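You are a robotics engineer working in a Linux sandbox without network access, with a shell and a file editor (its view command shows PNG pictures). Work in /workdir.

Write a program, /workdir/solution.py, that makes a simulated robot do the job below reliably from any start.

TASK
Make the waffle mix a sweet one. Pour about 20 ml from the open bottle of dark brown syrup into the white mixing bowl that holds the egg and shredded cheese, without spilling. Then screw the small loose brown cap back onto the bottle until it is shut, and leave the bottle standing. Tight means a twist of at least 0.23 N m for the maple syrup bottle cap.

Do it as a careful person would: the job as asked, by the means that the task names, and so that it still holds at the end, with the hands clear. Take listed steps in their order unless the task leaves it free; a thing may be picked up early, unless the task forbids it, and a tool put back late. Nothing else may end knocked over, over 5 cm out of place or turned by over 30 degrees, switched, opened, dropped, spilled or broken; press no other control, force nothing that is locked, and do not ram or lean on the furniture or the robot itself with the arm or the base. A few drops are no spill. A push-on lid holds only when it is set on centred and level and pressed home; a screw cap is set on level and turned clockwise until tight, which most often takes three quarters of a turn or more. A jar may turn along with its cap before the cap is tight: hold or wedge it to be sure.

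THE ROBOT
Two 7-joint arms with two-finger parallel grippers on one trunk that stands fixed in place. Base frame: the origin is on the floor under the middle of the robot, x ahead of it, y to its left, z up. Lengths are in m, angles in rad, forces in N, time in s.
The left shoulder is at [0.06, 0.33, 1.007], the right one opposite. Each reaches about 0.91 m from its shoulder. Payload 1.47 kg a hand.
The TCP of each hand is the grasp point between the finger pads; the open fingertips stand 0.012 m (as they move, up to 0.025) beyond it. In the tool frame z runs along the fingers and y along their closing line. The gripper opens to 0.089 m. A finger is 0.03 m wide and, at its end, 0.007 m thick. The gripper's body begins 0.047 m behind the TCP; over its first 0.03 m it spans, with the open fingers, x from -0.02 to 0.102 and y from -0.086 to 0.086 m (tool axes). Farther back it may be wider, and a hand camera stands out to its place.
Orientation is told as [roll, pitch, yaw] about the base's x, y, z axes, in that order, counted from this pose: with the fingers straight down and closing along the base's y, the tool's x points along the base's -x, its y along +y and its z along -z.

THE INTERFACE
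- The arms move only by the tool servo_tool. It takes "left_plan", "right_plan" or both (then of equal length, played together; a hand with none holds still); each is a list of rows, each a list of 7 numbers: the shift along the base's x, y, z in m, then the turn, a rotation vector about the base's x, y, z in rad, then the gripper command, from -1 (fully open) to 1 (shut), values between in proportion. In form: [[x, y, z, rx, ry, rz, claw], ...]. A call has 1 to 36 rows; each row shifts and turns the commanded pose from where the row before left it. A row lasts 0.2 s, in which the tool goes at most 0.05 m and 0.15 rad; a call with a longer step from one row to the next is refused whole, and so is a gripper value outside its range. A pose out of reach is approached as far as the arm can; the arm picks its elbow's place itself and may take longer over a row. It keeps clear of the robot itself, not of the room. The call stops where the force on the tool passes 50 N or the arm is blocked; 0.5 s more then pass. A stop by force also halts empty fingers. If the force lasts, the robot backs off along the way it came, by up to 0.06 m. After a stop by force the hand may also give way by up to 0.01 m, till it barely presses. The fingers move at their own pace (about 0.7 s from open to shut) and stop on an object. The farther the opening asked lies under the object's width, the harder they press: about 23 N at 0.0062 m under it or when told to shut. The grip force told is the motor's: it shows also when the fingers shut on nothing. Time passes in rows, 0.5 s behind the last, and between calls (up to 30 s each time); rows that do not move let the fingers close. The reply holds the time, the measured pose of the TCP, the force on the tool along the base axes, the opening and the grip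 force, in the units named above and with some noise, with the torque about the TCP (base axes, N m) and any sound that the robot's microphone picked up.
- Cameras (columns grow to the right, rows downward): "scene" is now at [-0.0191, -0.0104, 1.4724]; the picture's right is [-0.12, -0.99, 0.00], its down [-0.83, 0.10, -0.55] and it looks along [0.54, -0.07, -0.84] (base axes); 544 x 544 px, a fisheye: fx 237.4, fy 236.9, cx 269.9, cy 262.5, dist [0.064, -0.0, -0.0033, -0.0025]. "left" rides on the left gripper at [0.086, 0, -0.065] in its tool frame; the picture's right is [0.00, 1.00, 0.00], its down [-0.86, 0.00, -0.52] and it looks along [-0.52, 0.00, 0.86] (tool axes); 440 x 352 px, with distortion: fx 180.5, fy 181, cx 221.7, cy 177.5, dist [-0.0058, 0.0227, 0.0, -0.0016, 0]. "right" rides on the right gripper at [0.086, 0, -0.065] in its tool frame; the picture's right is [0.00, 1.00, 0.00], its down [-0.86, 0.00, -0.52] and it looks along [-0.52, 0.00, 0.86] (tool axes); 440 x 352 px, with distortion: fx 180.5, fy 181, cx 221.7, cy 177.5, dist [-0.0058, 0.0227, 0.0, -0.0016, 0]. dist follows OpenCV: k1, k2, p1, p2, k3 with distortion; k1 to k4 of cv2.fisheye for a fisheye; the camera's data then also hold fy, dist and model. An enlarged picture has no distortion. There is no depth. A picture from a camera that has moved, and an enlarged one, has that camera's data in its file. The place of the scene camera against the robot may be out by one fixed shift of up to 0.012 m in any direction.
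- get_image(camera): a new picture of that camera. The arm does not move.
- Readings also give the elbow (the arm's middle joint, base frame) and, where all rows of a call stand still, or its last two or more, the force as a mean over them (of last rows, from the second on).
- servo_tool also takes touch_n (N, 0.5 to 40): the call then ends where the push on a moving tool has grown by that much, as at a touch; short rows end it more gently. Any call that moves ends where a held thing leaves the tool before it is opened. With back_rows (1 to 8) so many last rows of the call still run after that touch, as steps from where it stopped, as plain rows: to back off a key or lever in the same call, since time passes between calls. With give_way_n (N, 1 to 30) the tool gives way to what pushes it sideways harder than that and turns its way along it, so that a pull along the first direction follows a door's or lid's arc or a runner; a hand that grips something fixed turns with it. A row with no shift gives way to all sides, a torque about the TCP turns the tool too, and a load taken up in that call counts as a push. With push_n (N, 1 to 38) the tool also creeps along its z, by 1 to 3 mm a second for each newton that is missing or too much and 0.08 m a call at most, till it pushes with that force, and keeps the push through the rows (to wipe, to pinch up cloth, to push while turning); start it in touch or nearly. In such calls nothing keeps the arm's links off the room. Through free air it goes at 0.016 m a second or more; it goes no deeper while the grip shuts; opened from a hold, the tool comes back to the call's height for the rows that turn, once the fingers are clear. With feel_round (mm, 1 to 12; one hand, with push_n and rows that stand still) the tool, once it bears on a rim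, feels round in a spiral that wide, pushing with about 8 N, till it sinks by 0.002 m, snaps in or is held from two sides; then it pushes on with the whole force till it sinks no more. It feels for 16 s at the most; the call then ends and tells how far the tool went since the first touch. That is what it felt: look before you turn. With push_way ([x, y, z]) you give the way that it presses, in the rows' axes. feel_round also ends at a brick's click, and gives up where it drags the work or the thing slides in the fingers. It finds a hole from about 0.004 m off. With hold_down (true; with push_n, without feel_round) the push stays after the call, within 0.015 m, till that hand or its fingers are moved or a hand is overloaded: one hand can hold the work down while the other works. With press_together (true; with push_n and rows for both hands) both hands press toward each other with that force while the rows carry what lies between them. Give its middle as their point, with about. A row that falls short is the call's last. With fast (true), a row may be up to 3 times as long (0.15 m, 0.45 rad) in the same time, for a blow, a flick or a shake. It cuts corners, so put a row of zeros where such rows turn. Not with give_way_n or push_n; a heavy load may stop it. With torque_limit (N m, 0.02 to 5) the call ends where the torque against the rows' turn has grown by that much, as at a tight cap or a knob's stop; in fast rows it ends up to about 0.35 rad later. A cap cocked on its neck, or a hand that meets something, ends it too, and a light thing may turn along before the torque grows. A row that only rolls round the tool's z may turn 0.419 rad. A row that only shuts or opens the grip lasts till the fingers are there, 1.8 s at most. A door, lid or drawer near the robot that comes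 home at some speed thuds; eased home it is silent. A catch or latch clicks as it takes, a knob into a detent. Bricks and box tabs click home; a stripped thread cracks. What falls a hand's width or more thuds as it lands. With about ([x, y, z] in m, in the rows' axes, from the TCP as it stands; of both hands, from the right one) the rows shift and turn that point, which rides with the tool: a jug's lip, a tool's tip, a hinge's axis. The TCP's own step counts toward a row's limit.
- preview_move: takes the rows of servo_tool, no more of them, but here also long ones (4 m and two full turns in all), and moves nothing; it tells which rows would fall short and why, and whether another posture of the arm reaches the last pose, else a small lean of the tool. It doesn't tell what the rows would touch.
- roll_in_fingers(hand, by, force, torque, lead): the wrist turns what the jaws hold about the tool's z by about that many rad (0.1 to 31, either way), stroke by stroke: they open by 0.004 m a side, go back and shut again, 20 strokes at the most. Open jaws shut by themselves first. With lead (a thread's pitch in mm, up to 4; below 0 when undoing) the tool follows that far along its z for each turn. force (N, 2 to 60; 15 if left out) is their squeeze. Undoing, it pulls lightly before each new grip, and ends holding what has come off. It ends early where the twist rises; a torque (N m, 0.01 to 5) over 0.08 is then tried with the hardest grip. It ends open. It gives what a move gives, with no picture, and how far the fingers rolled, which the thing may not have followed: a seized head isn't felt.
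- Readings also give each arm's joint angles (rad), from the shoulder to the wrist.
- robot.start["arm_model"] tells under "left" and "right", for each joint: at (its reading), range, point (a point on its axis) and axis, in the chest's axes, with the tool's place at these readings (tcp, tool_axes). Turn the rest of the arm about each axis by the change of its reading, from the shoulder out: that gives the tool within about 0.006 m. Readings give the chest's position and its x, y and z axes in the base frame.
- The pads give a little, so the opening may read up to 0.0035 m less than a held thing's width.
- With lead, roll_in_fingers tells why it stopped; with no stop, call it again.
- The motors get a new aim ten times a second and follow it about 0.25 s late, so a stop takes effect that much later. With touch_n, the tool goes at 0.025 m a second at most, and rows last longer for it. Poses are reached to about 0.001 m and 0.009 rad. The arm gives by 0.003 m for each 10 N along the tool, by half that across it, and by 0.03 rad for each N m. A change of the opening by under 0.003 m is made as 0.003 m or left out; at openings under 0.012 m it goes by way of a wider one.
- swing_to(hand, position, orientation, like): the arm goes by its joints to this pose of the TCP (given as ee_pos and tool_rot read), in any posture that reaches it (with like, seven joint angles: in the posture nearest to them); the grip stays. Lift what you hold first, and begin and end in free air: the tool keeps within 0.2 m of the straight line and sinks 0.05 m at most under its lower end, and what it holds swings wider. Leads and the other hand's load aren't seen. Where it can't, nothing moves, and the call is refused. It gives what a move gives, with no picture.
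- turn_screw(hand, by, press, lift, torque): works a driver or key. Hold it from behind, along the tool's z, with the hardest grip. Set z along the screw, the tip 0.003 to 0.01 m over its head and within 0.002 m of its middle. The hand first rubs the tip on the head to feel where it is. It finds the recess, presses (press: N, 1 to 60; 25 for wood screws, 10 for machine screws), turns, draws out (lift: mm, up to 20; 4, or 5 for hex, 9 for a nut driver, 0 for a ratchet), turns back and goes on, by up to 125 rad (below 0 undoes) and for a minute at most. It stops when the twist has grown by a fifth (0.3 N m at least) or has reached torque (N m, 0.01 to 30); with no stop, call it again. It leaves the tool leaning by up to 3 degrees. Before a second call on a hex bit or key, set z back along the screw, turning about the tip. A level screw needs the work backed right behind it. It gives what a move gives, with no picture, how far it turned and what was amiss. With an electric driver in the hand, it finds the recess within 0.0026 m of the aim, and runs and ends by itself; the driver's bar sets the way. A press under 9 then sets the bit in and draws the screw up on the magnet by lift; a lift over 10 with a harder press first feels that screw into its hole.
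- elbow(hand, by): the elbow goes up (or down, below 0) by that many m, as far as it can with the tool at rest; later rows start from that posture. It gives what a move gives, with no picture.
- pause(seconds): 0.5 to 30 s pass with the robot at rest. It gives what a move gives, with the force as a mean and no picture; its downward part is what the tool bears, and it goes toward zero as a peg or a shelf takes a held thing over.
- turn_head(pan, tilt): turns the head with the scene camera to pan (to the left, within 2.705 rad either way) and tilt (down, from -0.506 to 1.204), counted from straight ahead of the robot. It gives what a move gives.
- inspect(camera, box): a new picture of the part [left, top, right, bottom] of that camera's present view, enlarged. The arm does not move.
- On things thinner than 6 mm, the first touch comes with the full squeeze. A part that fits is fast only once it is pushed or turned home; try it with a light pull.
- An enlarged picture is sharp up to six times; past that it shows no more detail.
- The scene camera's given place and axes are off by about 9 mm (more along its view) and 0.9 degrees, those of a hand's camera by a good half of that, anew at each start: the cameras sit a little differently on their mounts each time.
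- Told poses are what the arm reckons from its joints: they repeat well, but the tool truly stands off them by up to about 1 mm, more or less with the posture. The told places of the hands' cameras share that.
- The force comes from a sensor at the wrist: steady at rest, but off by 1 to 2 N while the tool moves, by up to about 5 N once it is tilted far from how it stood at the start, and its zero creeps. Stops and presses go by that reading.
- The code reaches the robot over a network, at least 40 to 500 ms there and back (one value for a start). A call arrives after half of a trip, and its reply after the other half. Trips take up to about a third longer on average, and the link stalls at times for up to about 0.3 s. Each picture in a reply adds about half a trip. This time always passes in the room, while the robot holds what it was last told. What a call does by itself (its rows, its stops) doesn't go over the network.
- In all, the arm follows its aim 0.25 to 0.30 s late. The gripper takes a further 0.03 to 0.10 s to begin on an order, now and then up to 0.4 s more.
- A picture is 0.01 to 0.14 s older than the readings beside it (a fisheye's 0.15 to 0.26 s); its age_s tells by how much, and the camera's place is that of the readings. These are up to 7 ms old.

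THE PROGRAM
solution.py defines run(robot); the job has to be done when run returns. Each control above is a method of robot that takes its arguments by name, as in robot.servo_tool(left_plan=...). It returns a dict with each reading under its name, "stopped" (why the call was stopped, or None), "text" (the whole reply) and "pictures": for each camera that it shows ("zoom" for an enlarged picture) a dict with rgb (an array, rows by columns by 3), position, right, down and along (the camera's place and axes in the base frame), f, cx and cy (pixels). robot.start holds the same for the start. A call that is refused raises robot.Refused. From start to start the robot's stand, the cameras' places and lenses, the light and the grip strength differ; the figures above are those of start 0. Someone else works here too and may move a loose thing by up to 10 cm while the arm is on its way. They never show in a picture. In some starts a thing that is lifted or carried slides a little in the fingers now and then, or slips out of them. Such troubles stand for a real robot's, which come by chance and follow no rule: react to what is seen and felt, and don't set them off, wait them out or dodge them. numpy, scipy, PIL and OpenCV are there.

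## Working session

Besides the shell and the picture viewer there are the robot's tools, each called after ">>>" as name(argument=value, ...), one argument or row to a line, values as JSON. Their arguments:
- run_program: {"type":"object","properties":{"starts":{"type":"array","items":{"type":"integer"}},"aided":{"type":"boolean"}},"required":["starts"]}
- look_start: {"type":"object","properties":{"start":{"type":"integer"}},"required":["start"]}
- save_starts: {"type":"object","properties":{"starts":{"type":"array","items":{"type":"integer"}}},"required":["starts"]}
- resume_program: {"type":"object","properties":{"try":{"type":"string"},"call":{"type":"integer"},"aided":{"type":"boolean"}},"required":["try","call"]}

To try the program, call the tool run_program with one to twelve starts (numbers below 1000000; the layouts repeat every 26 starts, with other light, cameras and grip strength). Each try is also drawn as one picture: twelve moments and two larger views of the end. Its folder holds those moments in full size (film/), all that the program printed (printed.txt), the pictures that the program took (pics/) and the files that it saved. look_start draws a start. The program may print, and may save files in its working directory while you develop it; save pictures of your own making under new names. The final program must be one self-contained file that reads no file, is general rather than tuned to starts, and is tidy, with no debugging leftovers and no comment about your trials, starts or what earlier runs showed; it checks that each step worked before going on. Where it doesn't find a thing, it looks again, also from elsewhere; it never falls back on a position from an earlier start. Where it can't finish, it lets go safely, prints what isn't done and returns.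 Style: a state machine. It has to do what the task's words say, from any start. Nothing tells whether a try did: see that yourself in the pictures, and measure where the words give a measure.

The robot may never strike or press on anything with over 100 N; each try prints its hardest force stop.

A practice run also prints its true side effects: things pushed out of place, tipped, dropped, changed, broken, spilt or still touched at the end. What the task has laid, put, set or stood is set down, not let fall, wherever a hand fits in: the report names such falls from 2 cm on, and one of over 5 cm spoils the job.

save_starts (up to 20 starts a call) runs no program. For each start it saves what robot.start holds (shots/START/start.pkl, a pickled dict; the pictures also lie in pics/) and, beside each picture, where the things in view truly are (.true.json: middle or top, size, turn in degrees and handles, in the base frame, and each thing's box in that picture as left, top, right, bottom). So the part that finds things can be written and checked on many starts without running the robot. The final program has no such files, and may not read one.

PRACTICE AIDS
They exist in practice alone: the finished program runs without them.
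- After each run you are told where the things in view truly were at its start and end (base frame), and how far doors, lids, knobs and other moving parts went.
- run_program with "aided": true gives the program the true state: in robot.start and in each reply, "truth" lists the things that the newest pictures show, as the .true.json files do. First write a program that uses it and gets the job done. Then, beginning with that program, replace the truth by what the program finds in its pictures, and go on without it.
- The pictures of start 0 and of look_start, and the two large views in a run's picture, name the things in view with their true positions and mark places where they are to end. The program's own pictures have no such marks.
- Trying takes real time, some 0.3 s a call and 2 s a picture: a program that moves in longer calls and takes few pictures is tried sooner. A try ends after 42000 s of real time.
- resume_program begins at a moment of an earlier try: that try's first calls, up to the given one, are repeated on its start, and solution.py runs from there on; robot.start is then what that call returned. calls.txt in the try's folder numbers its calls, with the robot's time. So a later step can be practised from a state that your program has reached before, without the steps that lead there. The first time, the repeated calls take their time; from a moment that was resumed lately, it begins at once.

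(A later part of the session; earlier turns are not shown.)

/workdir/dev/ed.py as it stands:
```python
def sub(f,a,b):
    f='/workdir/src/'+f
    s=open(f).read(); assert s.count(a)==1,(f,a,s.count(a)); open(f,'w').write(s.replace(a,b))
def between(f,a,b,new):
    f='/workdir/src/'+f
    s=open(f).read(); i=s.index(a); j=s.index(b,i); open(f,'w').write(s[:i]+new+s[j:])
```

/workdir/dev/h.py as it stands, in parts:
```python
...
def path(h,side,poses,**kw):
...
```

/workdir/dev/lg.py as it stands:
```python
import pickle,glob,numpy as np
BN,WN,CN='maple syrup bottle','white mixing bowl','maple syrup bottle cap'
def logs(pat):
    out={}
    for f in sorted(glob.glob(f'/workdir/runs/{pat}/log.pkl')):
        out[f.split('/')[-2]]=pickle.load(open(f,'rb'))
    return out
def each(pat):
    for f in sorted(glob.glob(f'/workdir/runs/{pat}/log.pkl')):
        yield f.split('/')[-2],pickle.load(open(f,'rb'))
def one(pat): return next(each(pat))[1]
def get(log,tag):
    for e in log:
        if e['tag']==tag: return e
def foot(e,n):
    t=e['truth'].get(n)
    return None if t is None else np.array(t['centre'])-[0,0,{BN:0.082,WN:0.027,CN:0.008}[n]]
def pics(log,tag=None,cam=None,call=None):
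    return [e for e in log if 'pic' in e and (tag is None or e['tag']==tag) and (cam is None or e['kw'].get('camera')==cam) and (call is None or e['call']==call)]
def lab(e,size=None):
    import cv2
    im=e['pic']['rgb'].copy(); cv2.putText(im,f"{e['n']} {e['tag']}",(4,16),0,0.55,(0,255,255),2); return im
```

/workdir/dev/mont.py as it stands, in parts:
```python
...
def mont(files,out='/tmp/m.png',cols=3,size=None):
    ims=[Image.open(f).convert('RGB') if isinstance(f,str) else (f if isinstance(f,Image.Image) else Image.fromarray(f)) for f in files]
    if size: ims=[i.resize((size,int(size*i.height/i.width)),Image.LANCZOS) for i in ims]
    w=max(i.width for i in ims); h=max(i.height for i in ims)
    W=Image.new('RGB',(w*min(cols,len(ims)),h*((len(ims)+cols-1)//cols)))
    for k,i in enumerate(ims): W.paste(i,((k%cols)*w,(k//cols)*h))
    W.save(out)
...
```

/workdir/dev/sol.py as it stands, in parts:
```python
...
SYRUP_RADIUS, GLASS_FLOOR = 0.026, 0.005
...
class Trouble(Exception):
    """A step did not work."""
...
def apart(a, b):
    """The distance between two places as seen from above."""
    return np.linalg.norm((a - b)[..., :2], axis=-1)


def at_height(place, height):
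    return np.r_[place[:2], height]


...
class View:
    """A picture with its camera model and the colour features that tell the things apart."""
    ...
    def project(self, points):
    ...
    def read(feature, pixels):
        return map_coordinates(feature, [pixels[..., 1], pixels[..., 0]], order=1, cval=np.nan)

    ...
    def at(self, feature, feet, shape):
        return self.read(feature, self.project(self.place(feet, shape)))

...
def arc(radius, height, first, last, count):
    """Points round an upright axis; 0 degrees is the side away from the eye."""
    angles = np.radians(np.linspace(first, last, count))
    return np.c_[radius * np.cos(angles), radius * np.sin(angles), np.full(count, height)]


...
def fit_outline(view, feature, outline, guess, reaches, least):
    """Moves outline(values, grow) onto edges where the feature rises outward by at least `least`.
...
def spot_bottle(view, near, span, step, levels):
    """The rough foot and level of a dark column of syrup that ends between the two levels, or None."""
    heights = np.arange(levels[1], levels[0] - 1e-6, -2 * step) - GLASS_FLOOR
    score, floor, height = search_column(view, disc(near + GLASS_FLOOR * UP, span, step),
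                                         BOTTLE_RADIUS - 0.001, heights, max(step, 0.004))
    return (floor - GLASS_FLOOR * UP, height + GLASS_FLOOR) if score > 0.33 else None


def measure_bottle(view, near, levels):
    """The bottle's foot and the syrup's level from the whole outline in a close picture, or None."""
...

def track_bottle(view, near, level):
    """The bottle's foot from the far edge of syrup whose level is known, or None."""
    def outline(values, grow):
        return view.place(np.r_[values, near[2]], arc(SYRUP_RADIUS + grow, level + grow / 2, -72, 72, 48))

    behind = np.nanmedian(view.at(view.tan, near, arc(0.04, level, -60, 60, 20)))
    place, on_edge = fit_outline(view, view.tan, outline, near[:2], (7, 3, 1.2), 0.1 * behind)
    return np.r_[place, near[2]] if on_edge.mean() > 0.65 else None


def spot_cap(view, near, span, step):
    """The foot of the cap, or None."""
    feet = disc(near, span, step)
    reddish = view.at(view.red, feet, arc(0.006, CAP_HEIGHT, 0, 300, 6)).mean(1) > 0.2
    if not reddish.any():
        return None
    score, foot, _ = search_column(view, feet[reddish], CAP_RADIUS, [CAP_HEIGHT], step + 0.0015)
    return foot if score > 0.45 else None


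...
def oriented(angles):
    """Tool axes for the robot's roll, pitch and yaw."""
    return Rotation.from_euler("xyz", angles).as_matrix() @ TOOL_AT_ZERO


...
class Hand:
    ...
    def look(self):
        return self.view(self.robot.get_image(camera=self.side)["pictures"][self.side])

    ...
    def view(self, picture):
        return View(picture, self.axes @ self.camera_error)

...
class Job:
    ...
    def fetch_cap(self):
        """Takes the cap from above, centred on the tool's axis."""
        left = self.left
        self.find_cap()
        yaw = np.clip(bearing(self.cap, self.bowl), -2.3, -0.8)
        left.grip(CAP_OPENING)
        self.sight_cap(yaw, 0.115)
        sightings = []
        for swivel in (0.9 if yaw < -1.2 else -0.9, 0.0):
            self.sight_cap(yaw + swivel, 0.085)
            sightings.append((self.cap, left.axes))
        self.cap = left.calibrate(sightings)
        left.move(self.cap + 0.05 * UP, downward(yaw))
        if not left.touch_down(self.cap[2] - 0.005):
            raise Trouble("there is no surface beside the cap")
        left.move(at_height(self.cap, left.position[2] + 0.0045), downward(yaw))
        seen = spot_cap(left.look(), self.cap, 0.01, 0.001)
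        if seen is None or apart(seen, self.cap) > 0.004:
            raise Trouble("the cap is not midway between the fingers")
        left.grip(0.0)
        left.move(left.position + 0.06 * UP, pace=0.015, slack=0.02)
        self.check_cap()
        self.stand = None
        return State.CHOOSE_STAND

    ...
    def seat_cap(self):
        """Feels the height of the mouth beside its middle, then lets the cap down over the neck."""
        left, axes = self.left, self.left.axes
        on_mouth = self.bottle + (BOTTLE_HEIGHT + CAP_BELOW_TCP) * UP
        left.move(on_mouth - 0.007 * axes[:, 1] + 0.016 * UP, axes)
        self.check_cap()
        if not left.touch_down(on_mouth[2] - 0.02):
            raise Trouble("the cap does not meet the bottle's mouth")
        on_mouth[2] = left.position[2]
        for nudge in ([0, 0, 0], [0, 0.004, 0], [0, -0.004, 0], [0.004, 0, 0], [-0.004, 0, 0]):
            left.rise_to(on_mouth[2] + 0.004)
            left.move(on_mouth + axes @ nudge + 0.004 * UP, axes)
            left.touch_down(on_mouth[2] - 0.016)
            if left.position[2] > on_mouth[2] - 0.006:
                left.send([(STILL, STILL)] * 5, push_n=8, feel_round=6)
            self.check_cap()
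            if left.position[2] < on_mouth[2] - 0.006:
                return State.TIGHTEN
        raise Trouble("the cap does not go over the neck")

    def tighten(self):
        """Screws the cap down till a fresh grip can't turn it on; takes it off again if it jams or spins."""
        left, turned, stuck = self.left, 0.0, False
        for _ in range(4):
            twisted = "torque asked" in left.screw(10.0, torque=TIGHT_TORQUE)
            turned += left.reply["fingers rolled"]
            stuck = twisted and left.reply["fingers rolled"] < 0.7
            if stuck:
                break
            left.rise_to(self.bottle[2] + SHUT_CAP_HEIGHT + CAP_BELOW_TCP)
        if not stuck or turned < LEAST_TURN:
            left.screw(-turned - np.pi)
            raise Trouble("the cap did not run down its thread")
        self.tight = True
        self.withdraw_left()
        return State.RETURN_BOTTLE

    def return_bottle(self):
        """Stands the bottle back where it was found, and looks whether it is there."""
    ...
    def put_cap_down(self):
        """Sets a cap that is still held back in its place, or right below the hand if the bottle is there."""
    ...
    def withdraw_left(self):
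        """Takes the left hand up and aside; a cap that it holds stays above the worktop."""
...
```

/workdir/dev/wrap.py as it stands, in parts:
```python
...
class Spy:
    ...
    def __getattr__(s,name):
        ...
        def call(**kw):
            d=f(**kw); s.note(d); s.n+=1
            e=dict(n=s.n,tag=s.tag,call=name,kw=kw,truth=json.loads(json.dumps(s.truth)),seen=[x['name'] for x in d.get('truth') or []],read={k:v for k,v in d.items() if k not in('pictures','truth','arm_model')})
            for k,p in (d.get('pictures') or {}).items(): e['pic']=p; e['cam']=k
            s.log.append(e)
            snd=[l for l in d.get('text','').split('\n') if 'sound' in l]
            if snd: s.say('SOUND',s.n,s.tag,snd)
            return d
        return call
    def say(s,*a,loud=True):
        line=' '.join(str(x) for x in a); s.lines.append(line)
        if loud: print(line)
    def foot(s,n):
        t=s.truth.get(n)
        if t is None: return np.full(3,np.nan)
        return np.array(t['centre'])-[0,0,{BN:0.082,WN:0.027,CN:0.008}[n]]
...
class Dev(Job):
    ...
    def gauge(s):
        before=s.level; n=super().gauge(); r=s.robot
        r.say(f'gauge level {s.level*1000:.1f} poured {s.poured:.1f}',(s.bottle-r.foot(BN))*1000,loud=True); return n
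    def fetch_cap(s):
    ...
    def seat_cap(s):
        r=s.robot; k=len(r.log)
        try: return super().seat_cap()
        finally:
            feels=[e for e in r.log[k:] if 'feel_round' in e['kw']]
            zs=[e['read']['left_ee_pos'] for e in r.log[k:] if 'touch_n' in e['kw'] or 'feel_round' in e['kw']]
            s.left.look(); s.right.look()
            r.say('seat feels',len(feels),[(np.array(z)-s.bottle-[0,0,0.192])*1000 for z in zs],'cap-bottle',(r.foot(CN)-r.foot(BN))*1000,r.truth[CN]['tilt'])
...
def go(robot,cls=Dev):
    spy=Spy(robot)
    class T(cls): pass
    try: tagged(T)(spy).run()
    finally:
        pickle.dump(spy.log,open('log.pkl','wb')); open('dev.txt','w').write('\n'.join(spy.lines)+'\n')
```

View /tmp/m.png

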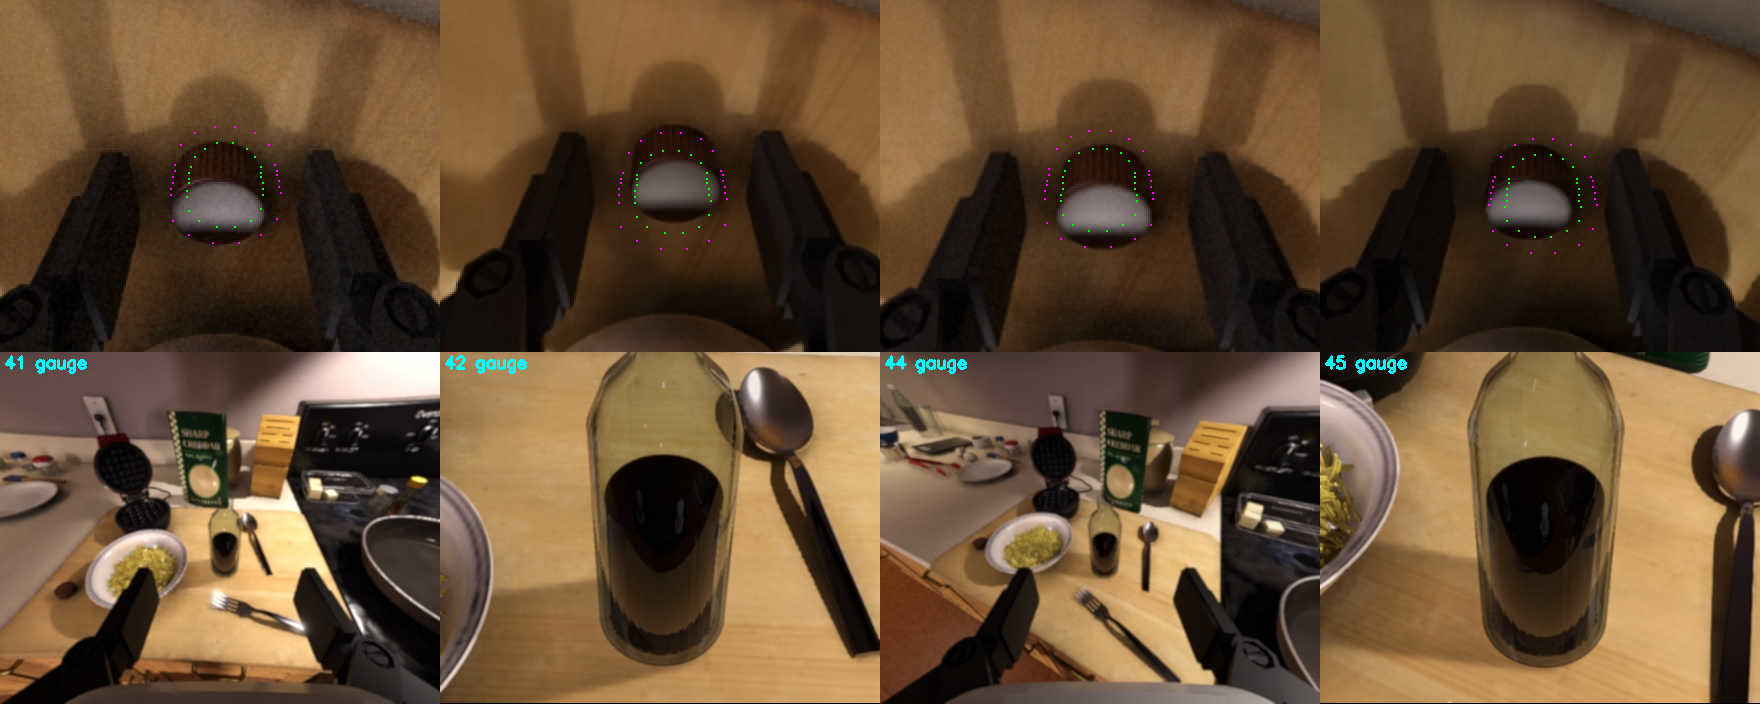

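```bash
cd /workdir/dev && cat > /tmp/a.py <<'E'
import sys,re; sys.path.insert(0,'/workdir/dev')
from sol import *; from lg import *; from mont import *
np.set_printoptions(precision=1,suppress=True,linewidth=200)
log=one('020_start29'); lv=0.0793; ce=np.array([2.2,-3.5,-4.3])/1000; ims=[]
last=None
for i,e in enumerate(log[:50]):
    if 'right_ee_pos' in e['read']: last=e['read']
    if e['call']=='inspect' and e['kw']['camera']=='right' and e['n']>40:
        sh=oriented(last['right_tool_rot'])@ce; v=View(e['pic'],sh); w=View(log[i-1]['pic'],sh); T=foot(e,BN)
        print(e['n'],'eye-T',(v.eye-T)*1000)
        for dz in (-0.002,):
            sp=spot_bottle(w,T+[0.0,0,dz],0.09,0.005,(lv,lv)); t=track_bottle(v,sp[0],lv)
            print((sp[0]-T)*1000,sp[1],t is not None and (t-T)*1000)
for e in log[26:41]:
    print(e['n'],e['tag'],e['call'],e['read'].get('right_ee_pos'),foot(e,BN))
E
python /tmp/a.py
```

```text
42 eye-T [-221.9   -4.3  307. ]
[-5.  0. -2.] 0.0793 False
45 eye-T [-202.   -92.   305.5]
[-5.  0. -2.] 0.0793 False
48 eye-T [-217.4   49.3  305.7]
[ 0.  0. -2.] 0.0793 False
27 pour servo_tool [0.7464, -0.0796, 1.0922] [ 0.7 -0.1  0.9]
28 recover servo_tool [0.7458, -0.079, 1.094] [ 0.7 -0.1  0.9]
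29 recover servo_tool [0.7458, -0.079, 1.094] [ 0.7 -0.1  0.9]
30 recover servo_tool [0.7456, -0.0791, 1.094] [ 0.7 -0.1  0.9]
31 recover servo_tool [0.7459, -0.0789, 1.094] [ 0.7 -0.1  0.9]
32 recover servo_tool [0.7455, -0.079, 1.094] [ 0.7 -0.1  0.9]
33 recover servo_tool [0.7458, -0.0795, 1.094] [ 0.7 -0.1  0.9]
34 recover servo_tool [0.7458, -0.0794, 1.094] [ 0.7 -0.1  0.9]
35 recover servo_tool [0.6761, -0.0822, 1.1366] [ 0.7 -0.1  0.9]
36 recover servo_tool [0.4996, -0.3003, 1.17] [ 0.7 -0.1  0.9]
37 survey turn_head [0.5001, -0.3001, 1.1701] [ 0.7 -0.1  0.9]
38 survey get_image None [ 0.7 -0.1  0.9]
39 survey inspect None [ 0.7 -0.1  0.9]
40 gauge servo_tool [0.5774, -0.0847, 1.1406] [ 0.7 -0.1  0.9]
41 gauge get_image None [ 0.7 -0.1  0.9]
```

```bash
cd /workdir/dev && cat > /tmp/a.py <<'E'
import sys,re; sys.path.insert(0,'/workdir/dev')
from sol import *; from lg import *; from mont import *
np.set_printoptions(precision=1,suppress=True,linewidth=200)
log=one('020_start29'); lv=0.0793; ce=np.array([2.2,-3.5,-4.3])/1000; ims=[]
last=None
for i,e in enumerate(log[:50]):
    if 'right_ee_pos' in e['read']: last=e['read']
    if e['call']=='inspect' and e['kw']['camera']=='right' and e['n']>40:
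        sh=oriented(last['right_tool_rot'])@ce; v=View(e['pic'],sh); T=foot(e,BN)
        near=T+[0,0,-0.002]
        def outline(values, grow): return v.place(np.r_[values, near[2]], arc(SYRUP_RADIUS + grow, lv + grow / 2, -72, 72, 48))
        behind = np.nanmedian(v.at(v.tan, near, arc(0.04, lv, -60, 60, 20)))
        for reach in ((7,),(7,3),(7,3,1.2)):
            place,on=fit_outline(v, v.tan, outline, near[:2], reach, 0.1 * behind)
            print(behind,(place-T[:2])*1000,''.join('#' if o else '.' for o in on))
        im=cv2.resize(e['pic']['rgb'],None,fx=3,fy=3)
        for p in v.project(outline(place,0)): cv2.circle(im,tuple(int(round(3*c+1)) for c in p),1,(0,255,0),-1)
        ims.append(im[220:620,400:950])
mont(ims,cols=3)
E
python /tmp/a.py
```

```text
90.12008 [-5.8  0.4] ........#################################.......
90.12008 [-5.6  0.2] ..........#############################.........
90.12008 [-5.3 -0.3] .............############################.......
94.341 [-5.2 -1. ] ........#############.##.###############........
94.341 [-4.9 -1.1] ..........##############################........
94.341 [-4.8 -0.9] ..........############################..........
65.15469 [-6.1  1.6] ........###############.################........
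65.15469 [-5.9  1.4] ..........#############################.........
65.15469 [-5.8  1.2] ...........############################.........
```

View /tmp/m.png

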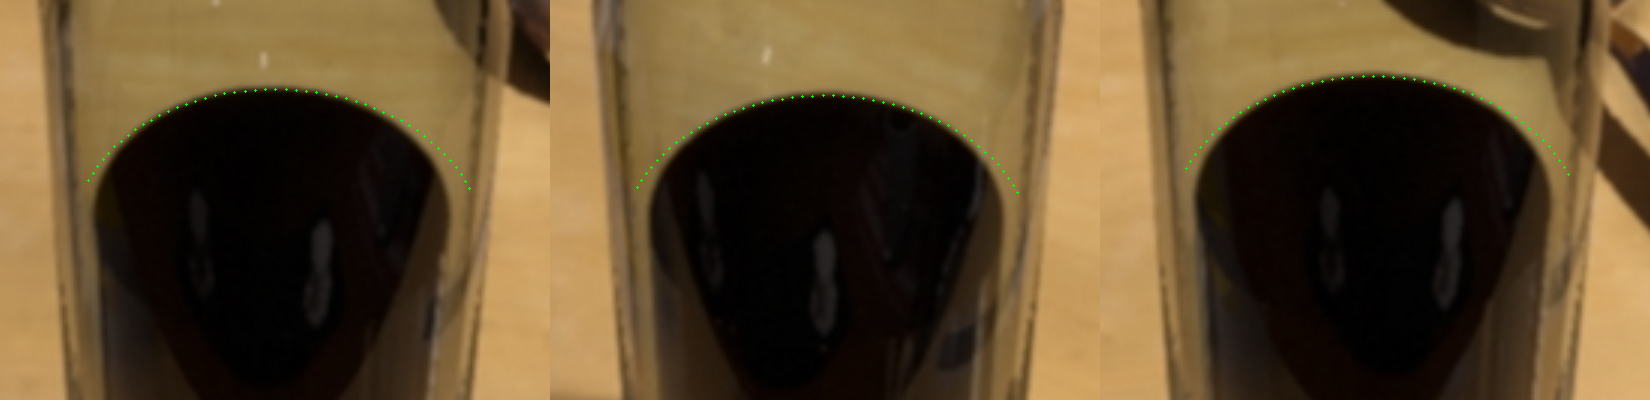

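```bash
cd /workdir/dev && cat > t15.py <<'E'
import sys,re
from sol import *; from lg import *; from mont import *
np.set_printoptions(precision=1,suppress=True,linewidth=200)
def radius(e,log,i):
    v=View(e['pic']); T=foot(e,BN)
    sp=spot_bottle(v,T,0.015,0.0025,(0.05,0.105))
    if sp is None: return None
    m=measure_bottle(v,T,(0.05,0.105))
    f,lv=m or sp
    def outline(p,g): return v.place(np.r_[p[:2],f[2]],arc(p[2]+g,lv+g/2,-88,88,48))
    p,on=fit_outline(v,v.tan,outline,[*f[:2],0.025],(6,3,1.2),5)
    return round(p[2]*1000,1),round(lv*1000,1),m is not None
if __name__=='__main__':
  for pat in sys.argv[1:]:
    for k,log in each(pat):
        out=[]
        for i,e in enumerate(log[:260]):
            if e['call']=='inspect' and e['kw']['camera']=='right' and e['tag']=='gauge' and e['pic']['position'][2]<1.2:
                r=radius(e,log,i); out.append(f"{r[0]}" if r else '-')
            if e['tag']=='recover' and log[i-1]['tag']=='pour': out.append('SLIP')
        print(k[4:],' '.join(out))
E
python -W ignore t15.py '01[679]*'; python - <<'E'
from lg import *; from mont import *
log=one('020_start29')
es=[e for e in log[:50] if 'pic' in e and e['kw']['camera']=='right' and e['n'] in (8,23,25,42)]
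for e in es: print(e['n'],e['truth'][BN])
mont([lab(e) for e in es],cols=4)
E
```

```text
start13 26.2 26.4 26.4 26.5 26.5 26.4
start16 26.1 26.4 26.3 26.4 SLIP 26.3 SLIP 26.5 26.4 SLIP 26.4 26.4
start17 26.2 26.4 26.4 26.4 26.4 26.4
start18 26.1 26.0 26.1 26.1 26.1 26.0
start19 26.2 26.0 25.9 26.0 26.0 26.0
start20 26.4 26.1 26.1 26.1 26.1 26.0
start21 26.0 25.9 25.9 SLIP 25.9 25.9 26.0 26.0
start22 26.3 26.2 26.2 26.1 26.1 26.1
start23 26.4 26.2 26.1 26.2 26.0 26.0
start24 26.4 26.2 26.3 26.2 26.1 SLIP 26.1 26.2
start25 26.0 26.2 SLIP 26.2 SLIP 26.2 SLIP 26.2 26.3 26.2 SLIP 26.2 SLIP 26.2 26.2 SLIP 26.1 26.0
start26 26.1 26.0 SLIP 26.0 26.0 26.0 26.0 26.0
start27 26.4 26.0 26.0 26.1 25.9 26.0
start28 26.4 26.3 SLIP 26.3 26.3 26.2 SLIP 26.2 26.0 25.9
start13 26.1 26.4
start14 26.2 SLIP 26.1 SLIP 26.1 25.8
start25 26.0 SLIP 25.9 26.2
start29 26.3 26.2
8 {'name': 'maple syrup bottle', 'centre': [0.75, -0.08, 1.016], 'size': [0.056, 0.056, 0.165], 'yaw': -90.0, 'tilt': 0, 'foot_top_z': [0.934, 1.099]}
23 {'name': 'maple syrup bottle', 'centre': [0.75, -0.08, 1.016], 'size': [0.056, 0.056, 0.165], 'yaw': -90.0, 'tilt': 0, 'foot_top_z': [0.934, 1.099]}
25 {'name': 'maple syrup bottle', 'centre': [0.75, -0.08, 1.016], 'size': [0.056, 0.056, 0.165], 'yaw': -90.0, 'tilt': 0, 'foot_top_z': [0.934, 1.099]}
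42 {'name': 'maple syrup bottle', 'centre': [0.748, -0.079, 1.016], 'size': [0.056, 0.056, 0.165], 'yaw': -92.0, 'tilt': 0, 'foot_top_z': [0.934, 1.099]}
```

View /tmp/m.png

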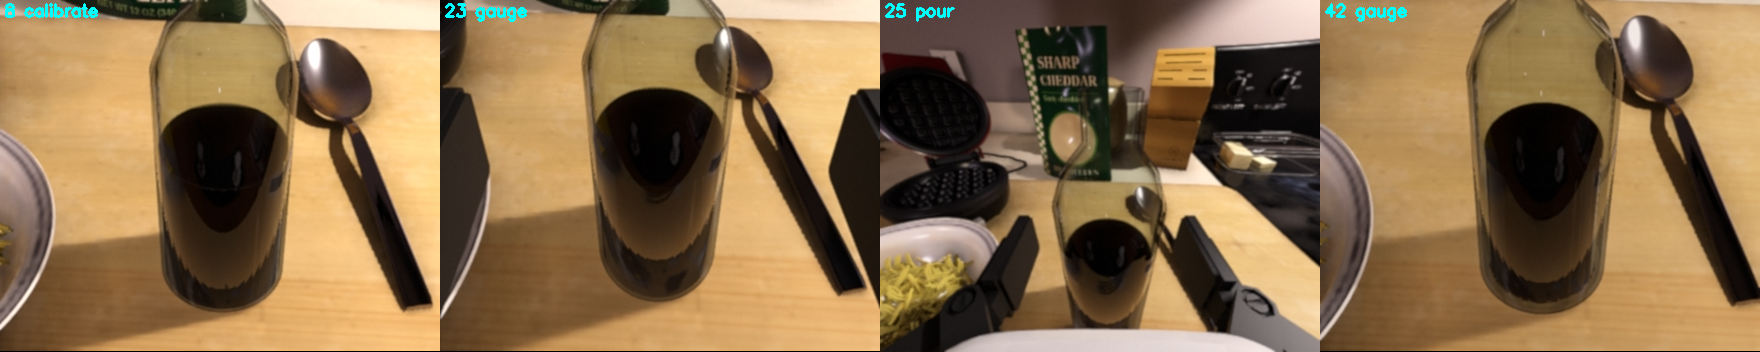

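```bash
cd /workdir/dev && python - <<'E'
from ed import *
between('b_vision.py','def track_bottle(','def spot_cap(','''def track_bottle(view, near, level):
    """The bottle's foot from the far edge of syrup whose level is known, or None."""
    def outline(values, grow):
        return view.place(at_height(values, near[2]), arc(values[2] + grow, level + grow / 2, -85, 85, 48))

    behind = np.nanmedian(view.at(view.tan, near, arc(0.04, level, -60, 60, 20)))
    values, on_edge = fit_outline(view, view.tan, outline, [*near[:2], SYRUP_RADIUS], (7, 3, 1.2), 0.1 * behind)
    return at_height(values, near[2]) if on_edge.mean() > 0.65 and 0.019 < values[2] < 0.029 else None


''')
f='e_job.py'
sub(f,'''        seen = spot_cap(left.look(), self.cap, 0.01, 0.001)
        if seen is None or apart(seen, self.cap) > 0.004:
            raise Trouble("the cap is not midway between the fingers")
''','')
sub(f,'''        raise Trouble("the cap does not go over the neck")
''','''        self.withdraw_left()
        self.put_cap_down()
        raise Trouble("the cap does not go over the neck as it is held")
''')
s=open('wrap.py').read()
s=s.replace('''    class T(cls): pass
''','''    class T(cls): pass
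    import builtins,collections
    seen=collections.Counter()
    def quiet(*a):
        line=' '.join(map(str,a)); seen[line]+=1; spy.lines.append(line)
        if seen[line]<=2: builtins.print(line[:90])
    sol.print=quiet; T.MOST_VISITS=9
''')
s=s.replace("    finally:\n        pickle.dump(spy.log","    finally:\n        for l,c in seen.items():\n            if c>2: print(c,'x',l[:60])\n        pickle.dump(spy.log")
open('wrap.py','w').write(s)
E
../src/mk.sh; python -W ignore t14.py '019*' | cut -c1-110; python -W ignore t14.py '020_start3[03]' | cut -c1-110; python - <<'E'
from sol import *; from lg import *
np.set_printoptions(precision=1,suppress=True,linewidth=200)
log=one('020_start29'); lv=0.0793; ce=np.array([2.2,-3.5,-4.3])/1000
for i,e in enumerate(log[:70]):
    if 'right_ee_pos' in e['read']: last=e['read']
    if e['call']=='inspect' and e['kw']['camera']=='right' and e['n']>40:
        sh=oriented(last['right_tool_rot'])@ce; v=View(e['pic'],sh); w=View(log[i-1]['pic'],sh); T=foot(e,BN)
        sp=spot_bottle(w,T+[0.0,0,-0.002],0.09,0.005,(lv,lv)); t=track_bottle(v,sp[0],lv)
        print(t is not None and (t-T)*1000)
E
```

```text
start13 ('bring_bottle', 'near', False) 1 fail [0 0] [-0.7  2.3 -0. ] [-0.7  2.3 -0. ]
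start13 ('hold_bottle', 'near', True) 10 fail [0 9] [-0.9  1.8 -0.3] [ 0.5  2.6 -0.3]
start13 ('hold_bottle', 'far', True) 3 fail [0 0] [-0.9  1.8 -0.2] [-0.4  2.2 -0.2]
start13 ('return_bottle', 'near', False) 1 fail [0 0] [-1.3  2.6  0.1] [-1.3  2.6  0.1]
start14 ('bring_bottle', 'near', False) 1 fail [0 0] [ 1.1  0.7 -0. ] [ 1.1  0.7 -0. ]
start14 ('hold_bottle', 'far', True) 2 fail [0 0] [ 1.8  1.  -0.1] [ 1.9  1.1 -0.1]
start14 ('hold_bottle', 'near', True) 1 fail [0 0] [ 1.3  0.7 -0.2] [ 1.3  0.7 -0.2]
start14 ('return_bottle', 'near', False) 1 fail [0 0] [ 0.4  0.6 -0.1] [ 0.4  0.6 -0.1]
start25 ('bring_bottle', 'near', False) 1 fail [0 0] [0.4 0.9 0. ] [0.4 0.9 0. ]
start25 ('hold_bottle', 'near', True) 57 fail [ 0 53] [ 0.3 -0.7 -0.9] [ 1.1  0.2 -0.4]
start25 ('hold_bottle', 'far', True) 18 fail [0 0] [ 0.7 -1.5 -0.7] [ 1.5 -1.   8.9]
start29 ('bring_bottle', 'near', False) 3 fail [0 0] [-2.4  0.8  0.1] [-1.8  1.1  0.1]
start29 ('bring_bottle', 'far', False) 2 fail [0 0] [-3.1  0.  -0.2] [-2.8  0.2 -0. ]
start29 ('hold_bottle', 'near', True) 17 fail [0 9] [-1.4  0.5 -5.5] [-0.8  1.2 -0.2]
start29 ('hold_bottle', 'far', True) 6 fail [0 1] [-1.5 -0.2 -0.2] [-1.4  0.1 -0.1]
start29 ('return_bottle', 'far', True) 11 fail [0 0] [-2.2 -1.2 -0.5] [-1.5 -0.3 -0.3]
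start29 ('return_bottle', 'near', True) 20 fail [0 9] [-1.7 -0.  -0.5] [-0.8  0.6  0.2]
start30 ('return_bottle', 'far', False) 19 fail [0 0] [ 0.  -1.2  0. ] [ 0.9 -0.7  0.2]
start30 ('return_bottle', 'near', False) 19 fail [0 0] [-1.4 -0.6  0. ] [-0.4  0.   0.1]
start33 ('return_bottle', 'far', False) 19 fail [0 0] [-5.  -0.8 -0.3] [-4.4 -0.  -0.2]
start33 ('return_bottle', 'near', False) 19 fail [0 0] [-3.7  0.1  0. ] [-2.7  0.5  0.2]
[-1.9  0.5 -2. ]
[-1.7  0.6 -2. ]
[-2.2  0.8 -2. ]
[-1.6  0.6 -2. ]
[-1.8  0.6 -2. ]
[-1.5  0.7 -2. ]
```

>>> run_program(
  starts=[25,29],
  aided=true,
)

```text
start 25: the program ran to its end; ended at 246 s after 173 calls; force stops 0; side effects: none; picture: runs/021_start25/film.png
truly, at the start (base frame, m): maple syrup bottle middle [0.75, -0.13, 1.016], turned -90.0 degrees; white mixing bowl middle [0.715, 0.019, 0.961], turned -90.0 degrees
truly, at the end (base frame, m): maple syrup bottle middle [0.752, -0.132, 1.016], turned -79.0 degrees; white mixing bowl middle [0.715, 0.019, 0.961], turned -90.0 degrees; steel fork middle [0.652, -0.203, 0.942], turned 74.0 degrees; maple syrup bottle cap middle [0.752, -0.132, 1.094], turned -24.0 degrees; steel spoon middle [0.823, -0.199, 0.942], turned 12.0 degrees; wooden chopping board middle [0.771, -0.066, 0.924], turned -90.0 degrees; steel frying pan middle [0.761, -0.637, 0.965], turned -78.0 degrees
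truly, parts that move: fourth counter drawer slides from 0 (shut) to 380 (open) mm: 0 at the start, 0 to 0 on the way, 0 at the end; waffle maker lid turns from 0 (shut) to 114 (open) degrees: 114 at the start, 114 to 114 on the way, 114 at the end; waffle maker switch slides from 0 (shut) to 12 (open) mm: 0 at the start, 0 to 0 on the way, 0 at the end; third counter drawer slides from 0 (shut) to 380 (open) mm: 0 at the start, 0 to 0 on the way, 0 at the end
cal R [-4.8 -2.1  5.9] bottle err [ 0.8 -0.9 -1.2] bowl err [ 2.3 -6.8 -1.2]
gauge level 95.6 poured 0.0 [ 0.7 -0.5 -1.4]
POUR: the bottle is not in its place between the fingers
gauge level 95.6 poured 0.0 [ 1.   0.8 -1.4]
gauge level 87.9 poured 17.1 [ 0.5 -0.1 -2. ]
gauge level 86.9 poured 19.3 [ 0.9 -0.3 -1.8]
cal L [-0.6  1.6  0. ] cap in tool [ 0.9 -0.5 26.7]
stand [-85.2 151.7  -1.8]
BRING_BOTTLE: the bottle slipped out of the fingers
hold err [ 0.9 -0.4 -2.8]
seat feels 0 [array([-7.1, -3. ,  1.8]), array([ 0.1, -0.8, -8.6])] cap-bottle [  0.   0. 154.] 0
rolled [(4.398, 3, 'ue asked for'), (0.017, 2, 'ue asked for')] cap-bottle [  0.   0. 151.]
Poured 19.3 ml.
The cap is tight and the bottle stands in its place.

start 29: the program ran to its end; ended at 195 s after 113 calls; force stops 0; side effects: none; picture: runs/021_start29/film.png
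truly, at the start (base frame, m): maple syrup bottle middle [0.75, -0.08, 1.016], turned -90.0 degrees; white mixing bowl middle [0.715, 0.069, 0.961], turned -90.0 degrees
truly, at the end (base frame, m): maple syrup bottle middle [0.751, -0.08, 1.016], turned -100.0 degrees; white mixing bowl middle [0.715, 0.069, 0.961], turned -90.0 degrees; steel fork middle [0.652, -0.153, 0.942], turned 74.0 degrees; maple syrup bottle cap middle [0.751, -0.08, 1.094], turned -14.0 degrees; steel frying pan middle [0.761, -0.587, 0.965], turned -78.0 degrees; steel spoon middle [0.823, -0.149, 0.942], turned 12.0 degrees
truly, parts that move: fourth counter drawer slides from 0 (shut) to 380 (open) mm: 0 at the start, 0 to 0 on the way, 0 at the end; waffle maker lid turns from 0 (shut) to 114 (open) degrees: 114 at the start, 114 to 114 on the way, 114 at the end; waffle maker switch slides from 0 (shut) to 12 (open) mm: 0 at the start, 0 to 0 on the way, 0 at the end; third counter drawer slides from 0 (shut) to 380 (open) mm: 0 at the start, 0 to 0 on the way, 0 at the end
cal R [ 2.2 -3.5 -4.3] bottle err [-1.7  0.6 -1.8] bowl err [-0.6 -0.9 -1.8]
gauge level 79.2 poured 0.0 [-1.5  0.8 -2.1]
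gauge level 69.9 poured 20.6 [-1.3  0.5 -2.7]
cal L [-2.5 -2.4 -0. ] cap in tool [-0.8  0.1 26.7]
stand [-75.4 146.   -2.7]
hold err [-1.9 -1.5 -2.7]
seat feels 1 [array([-7.1, -2.9,  2.5]), array([-0.3, -0.2,  2.5]), array([ 0.8,  2.5, -7.2])] cap-bottle [ -1.   0. 154.] 0
rolled [(4.416, 4, 'ue asked for'), (0.017, 2, 'ue asked for')] cap-bottle [ -1.   0. 151.]
Poured 20.6 ml.
The cap is tight and the bottle stands in its place.
```

```bash
cd /workdir/dev && python - <<'E'
s=open('wrap.py').read()
s=s.replace("    def say(s,*a,loud=True):","    def say(s,*a,loud=False):")
s=s.replace("loud=True); return n","loud=False); return n")
s=s.replace("s.say('SOUND',s.n,s.tag,snd)","s.say('SOUND',s.n,s.tag,snd,loud=True)")
s=s.replace("if seen[line]<=2: builtins.print(line[:90])","if seen[line]<=1 and 'stands in its' not in line: builtins.print(line[:75])")
s=s.replace("if c>2: print(c,'x',l[:60])","if c>1: print(c,'x',l[:45])")
open('wrap.py','w').write(s)
E
```

```text
(no output)
```

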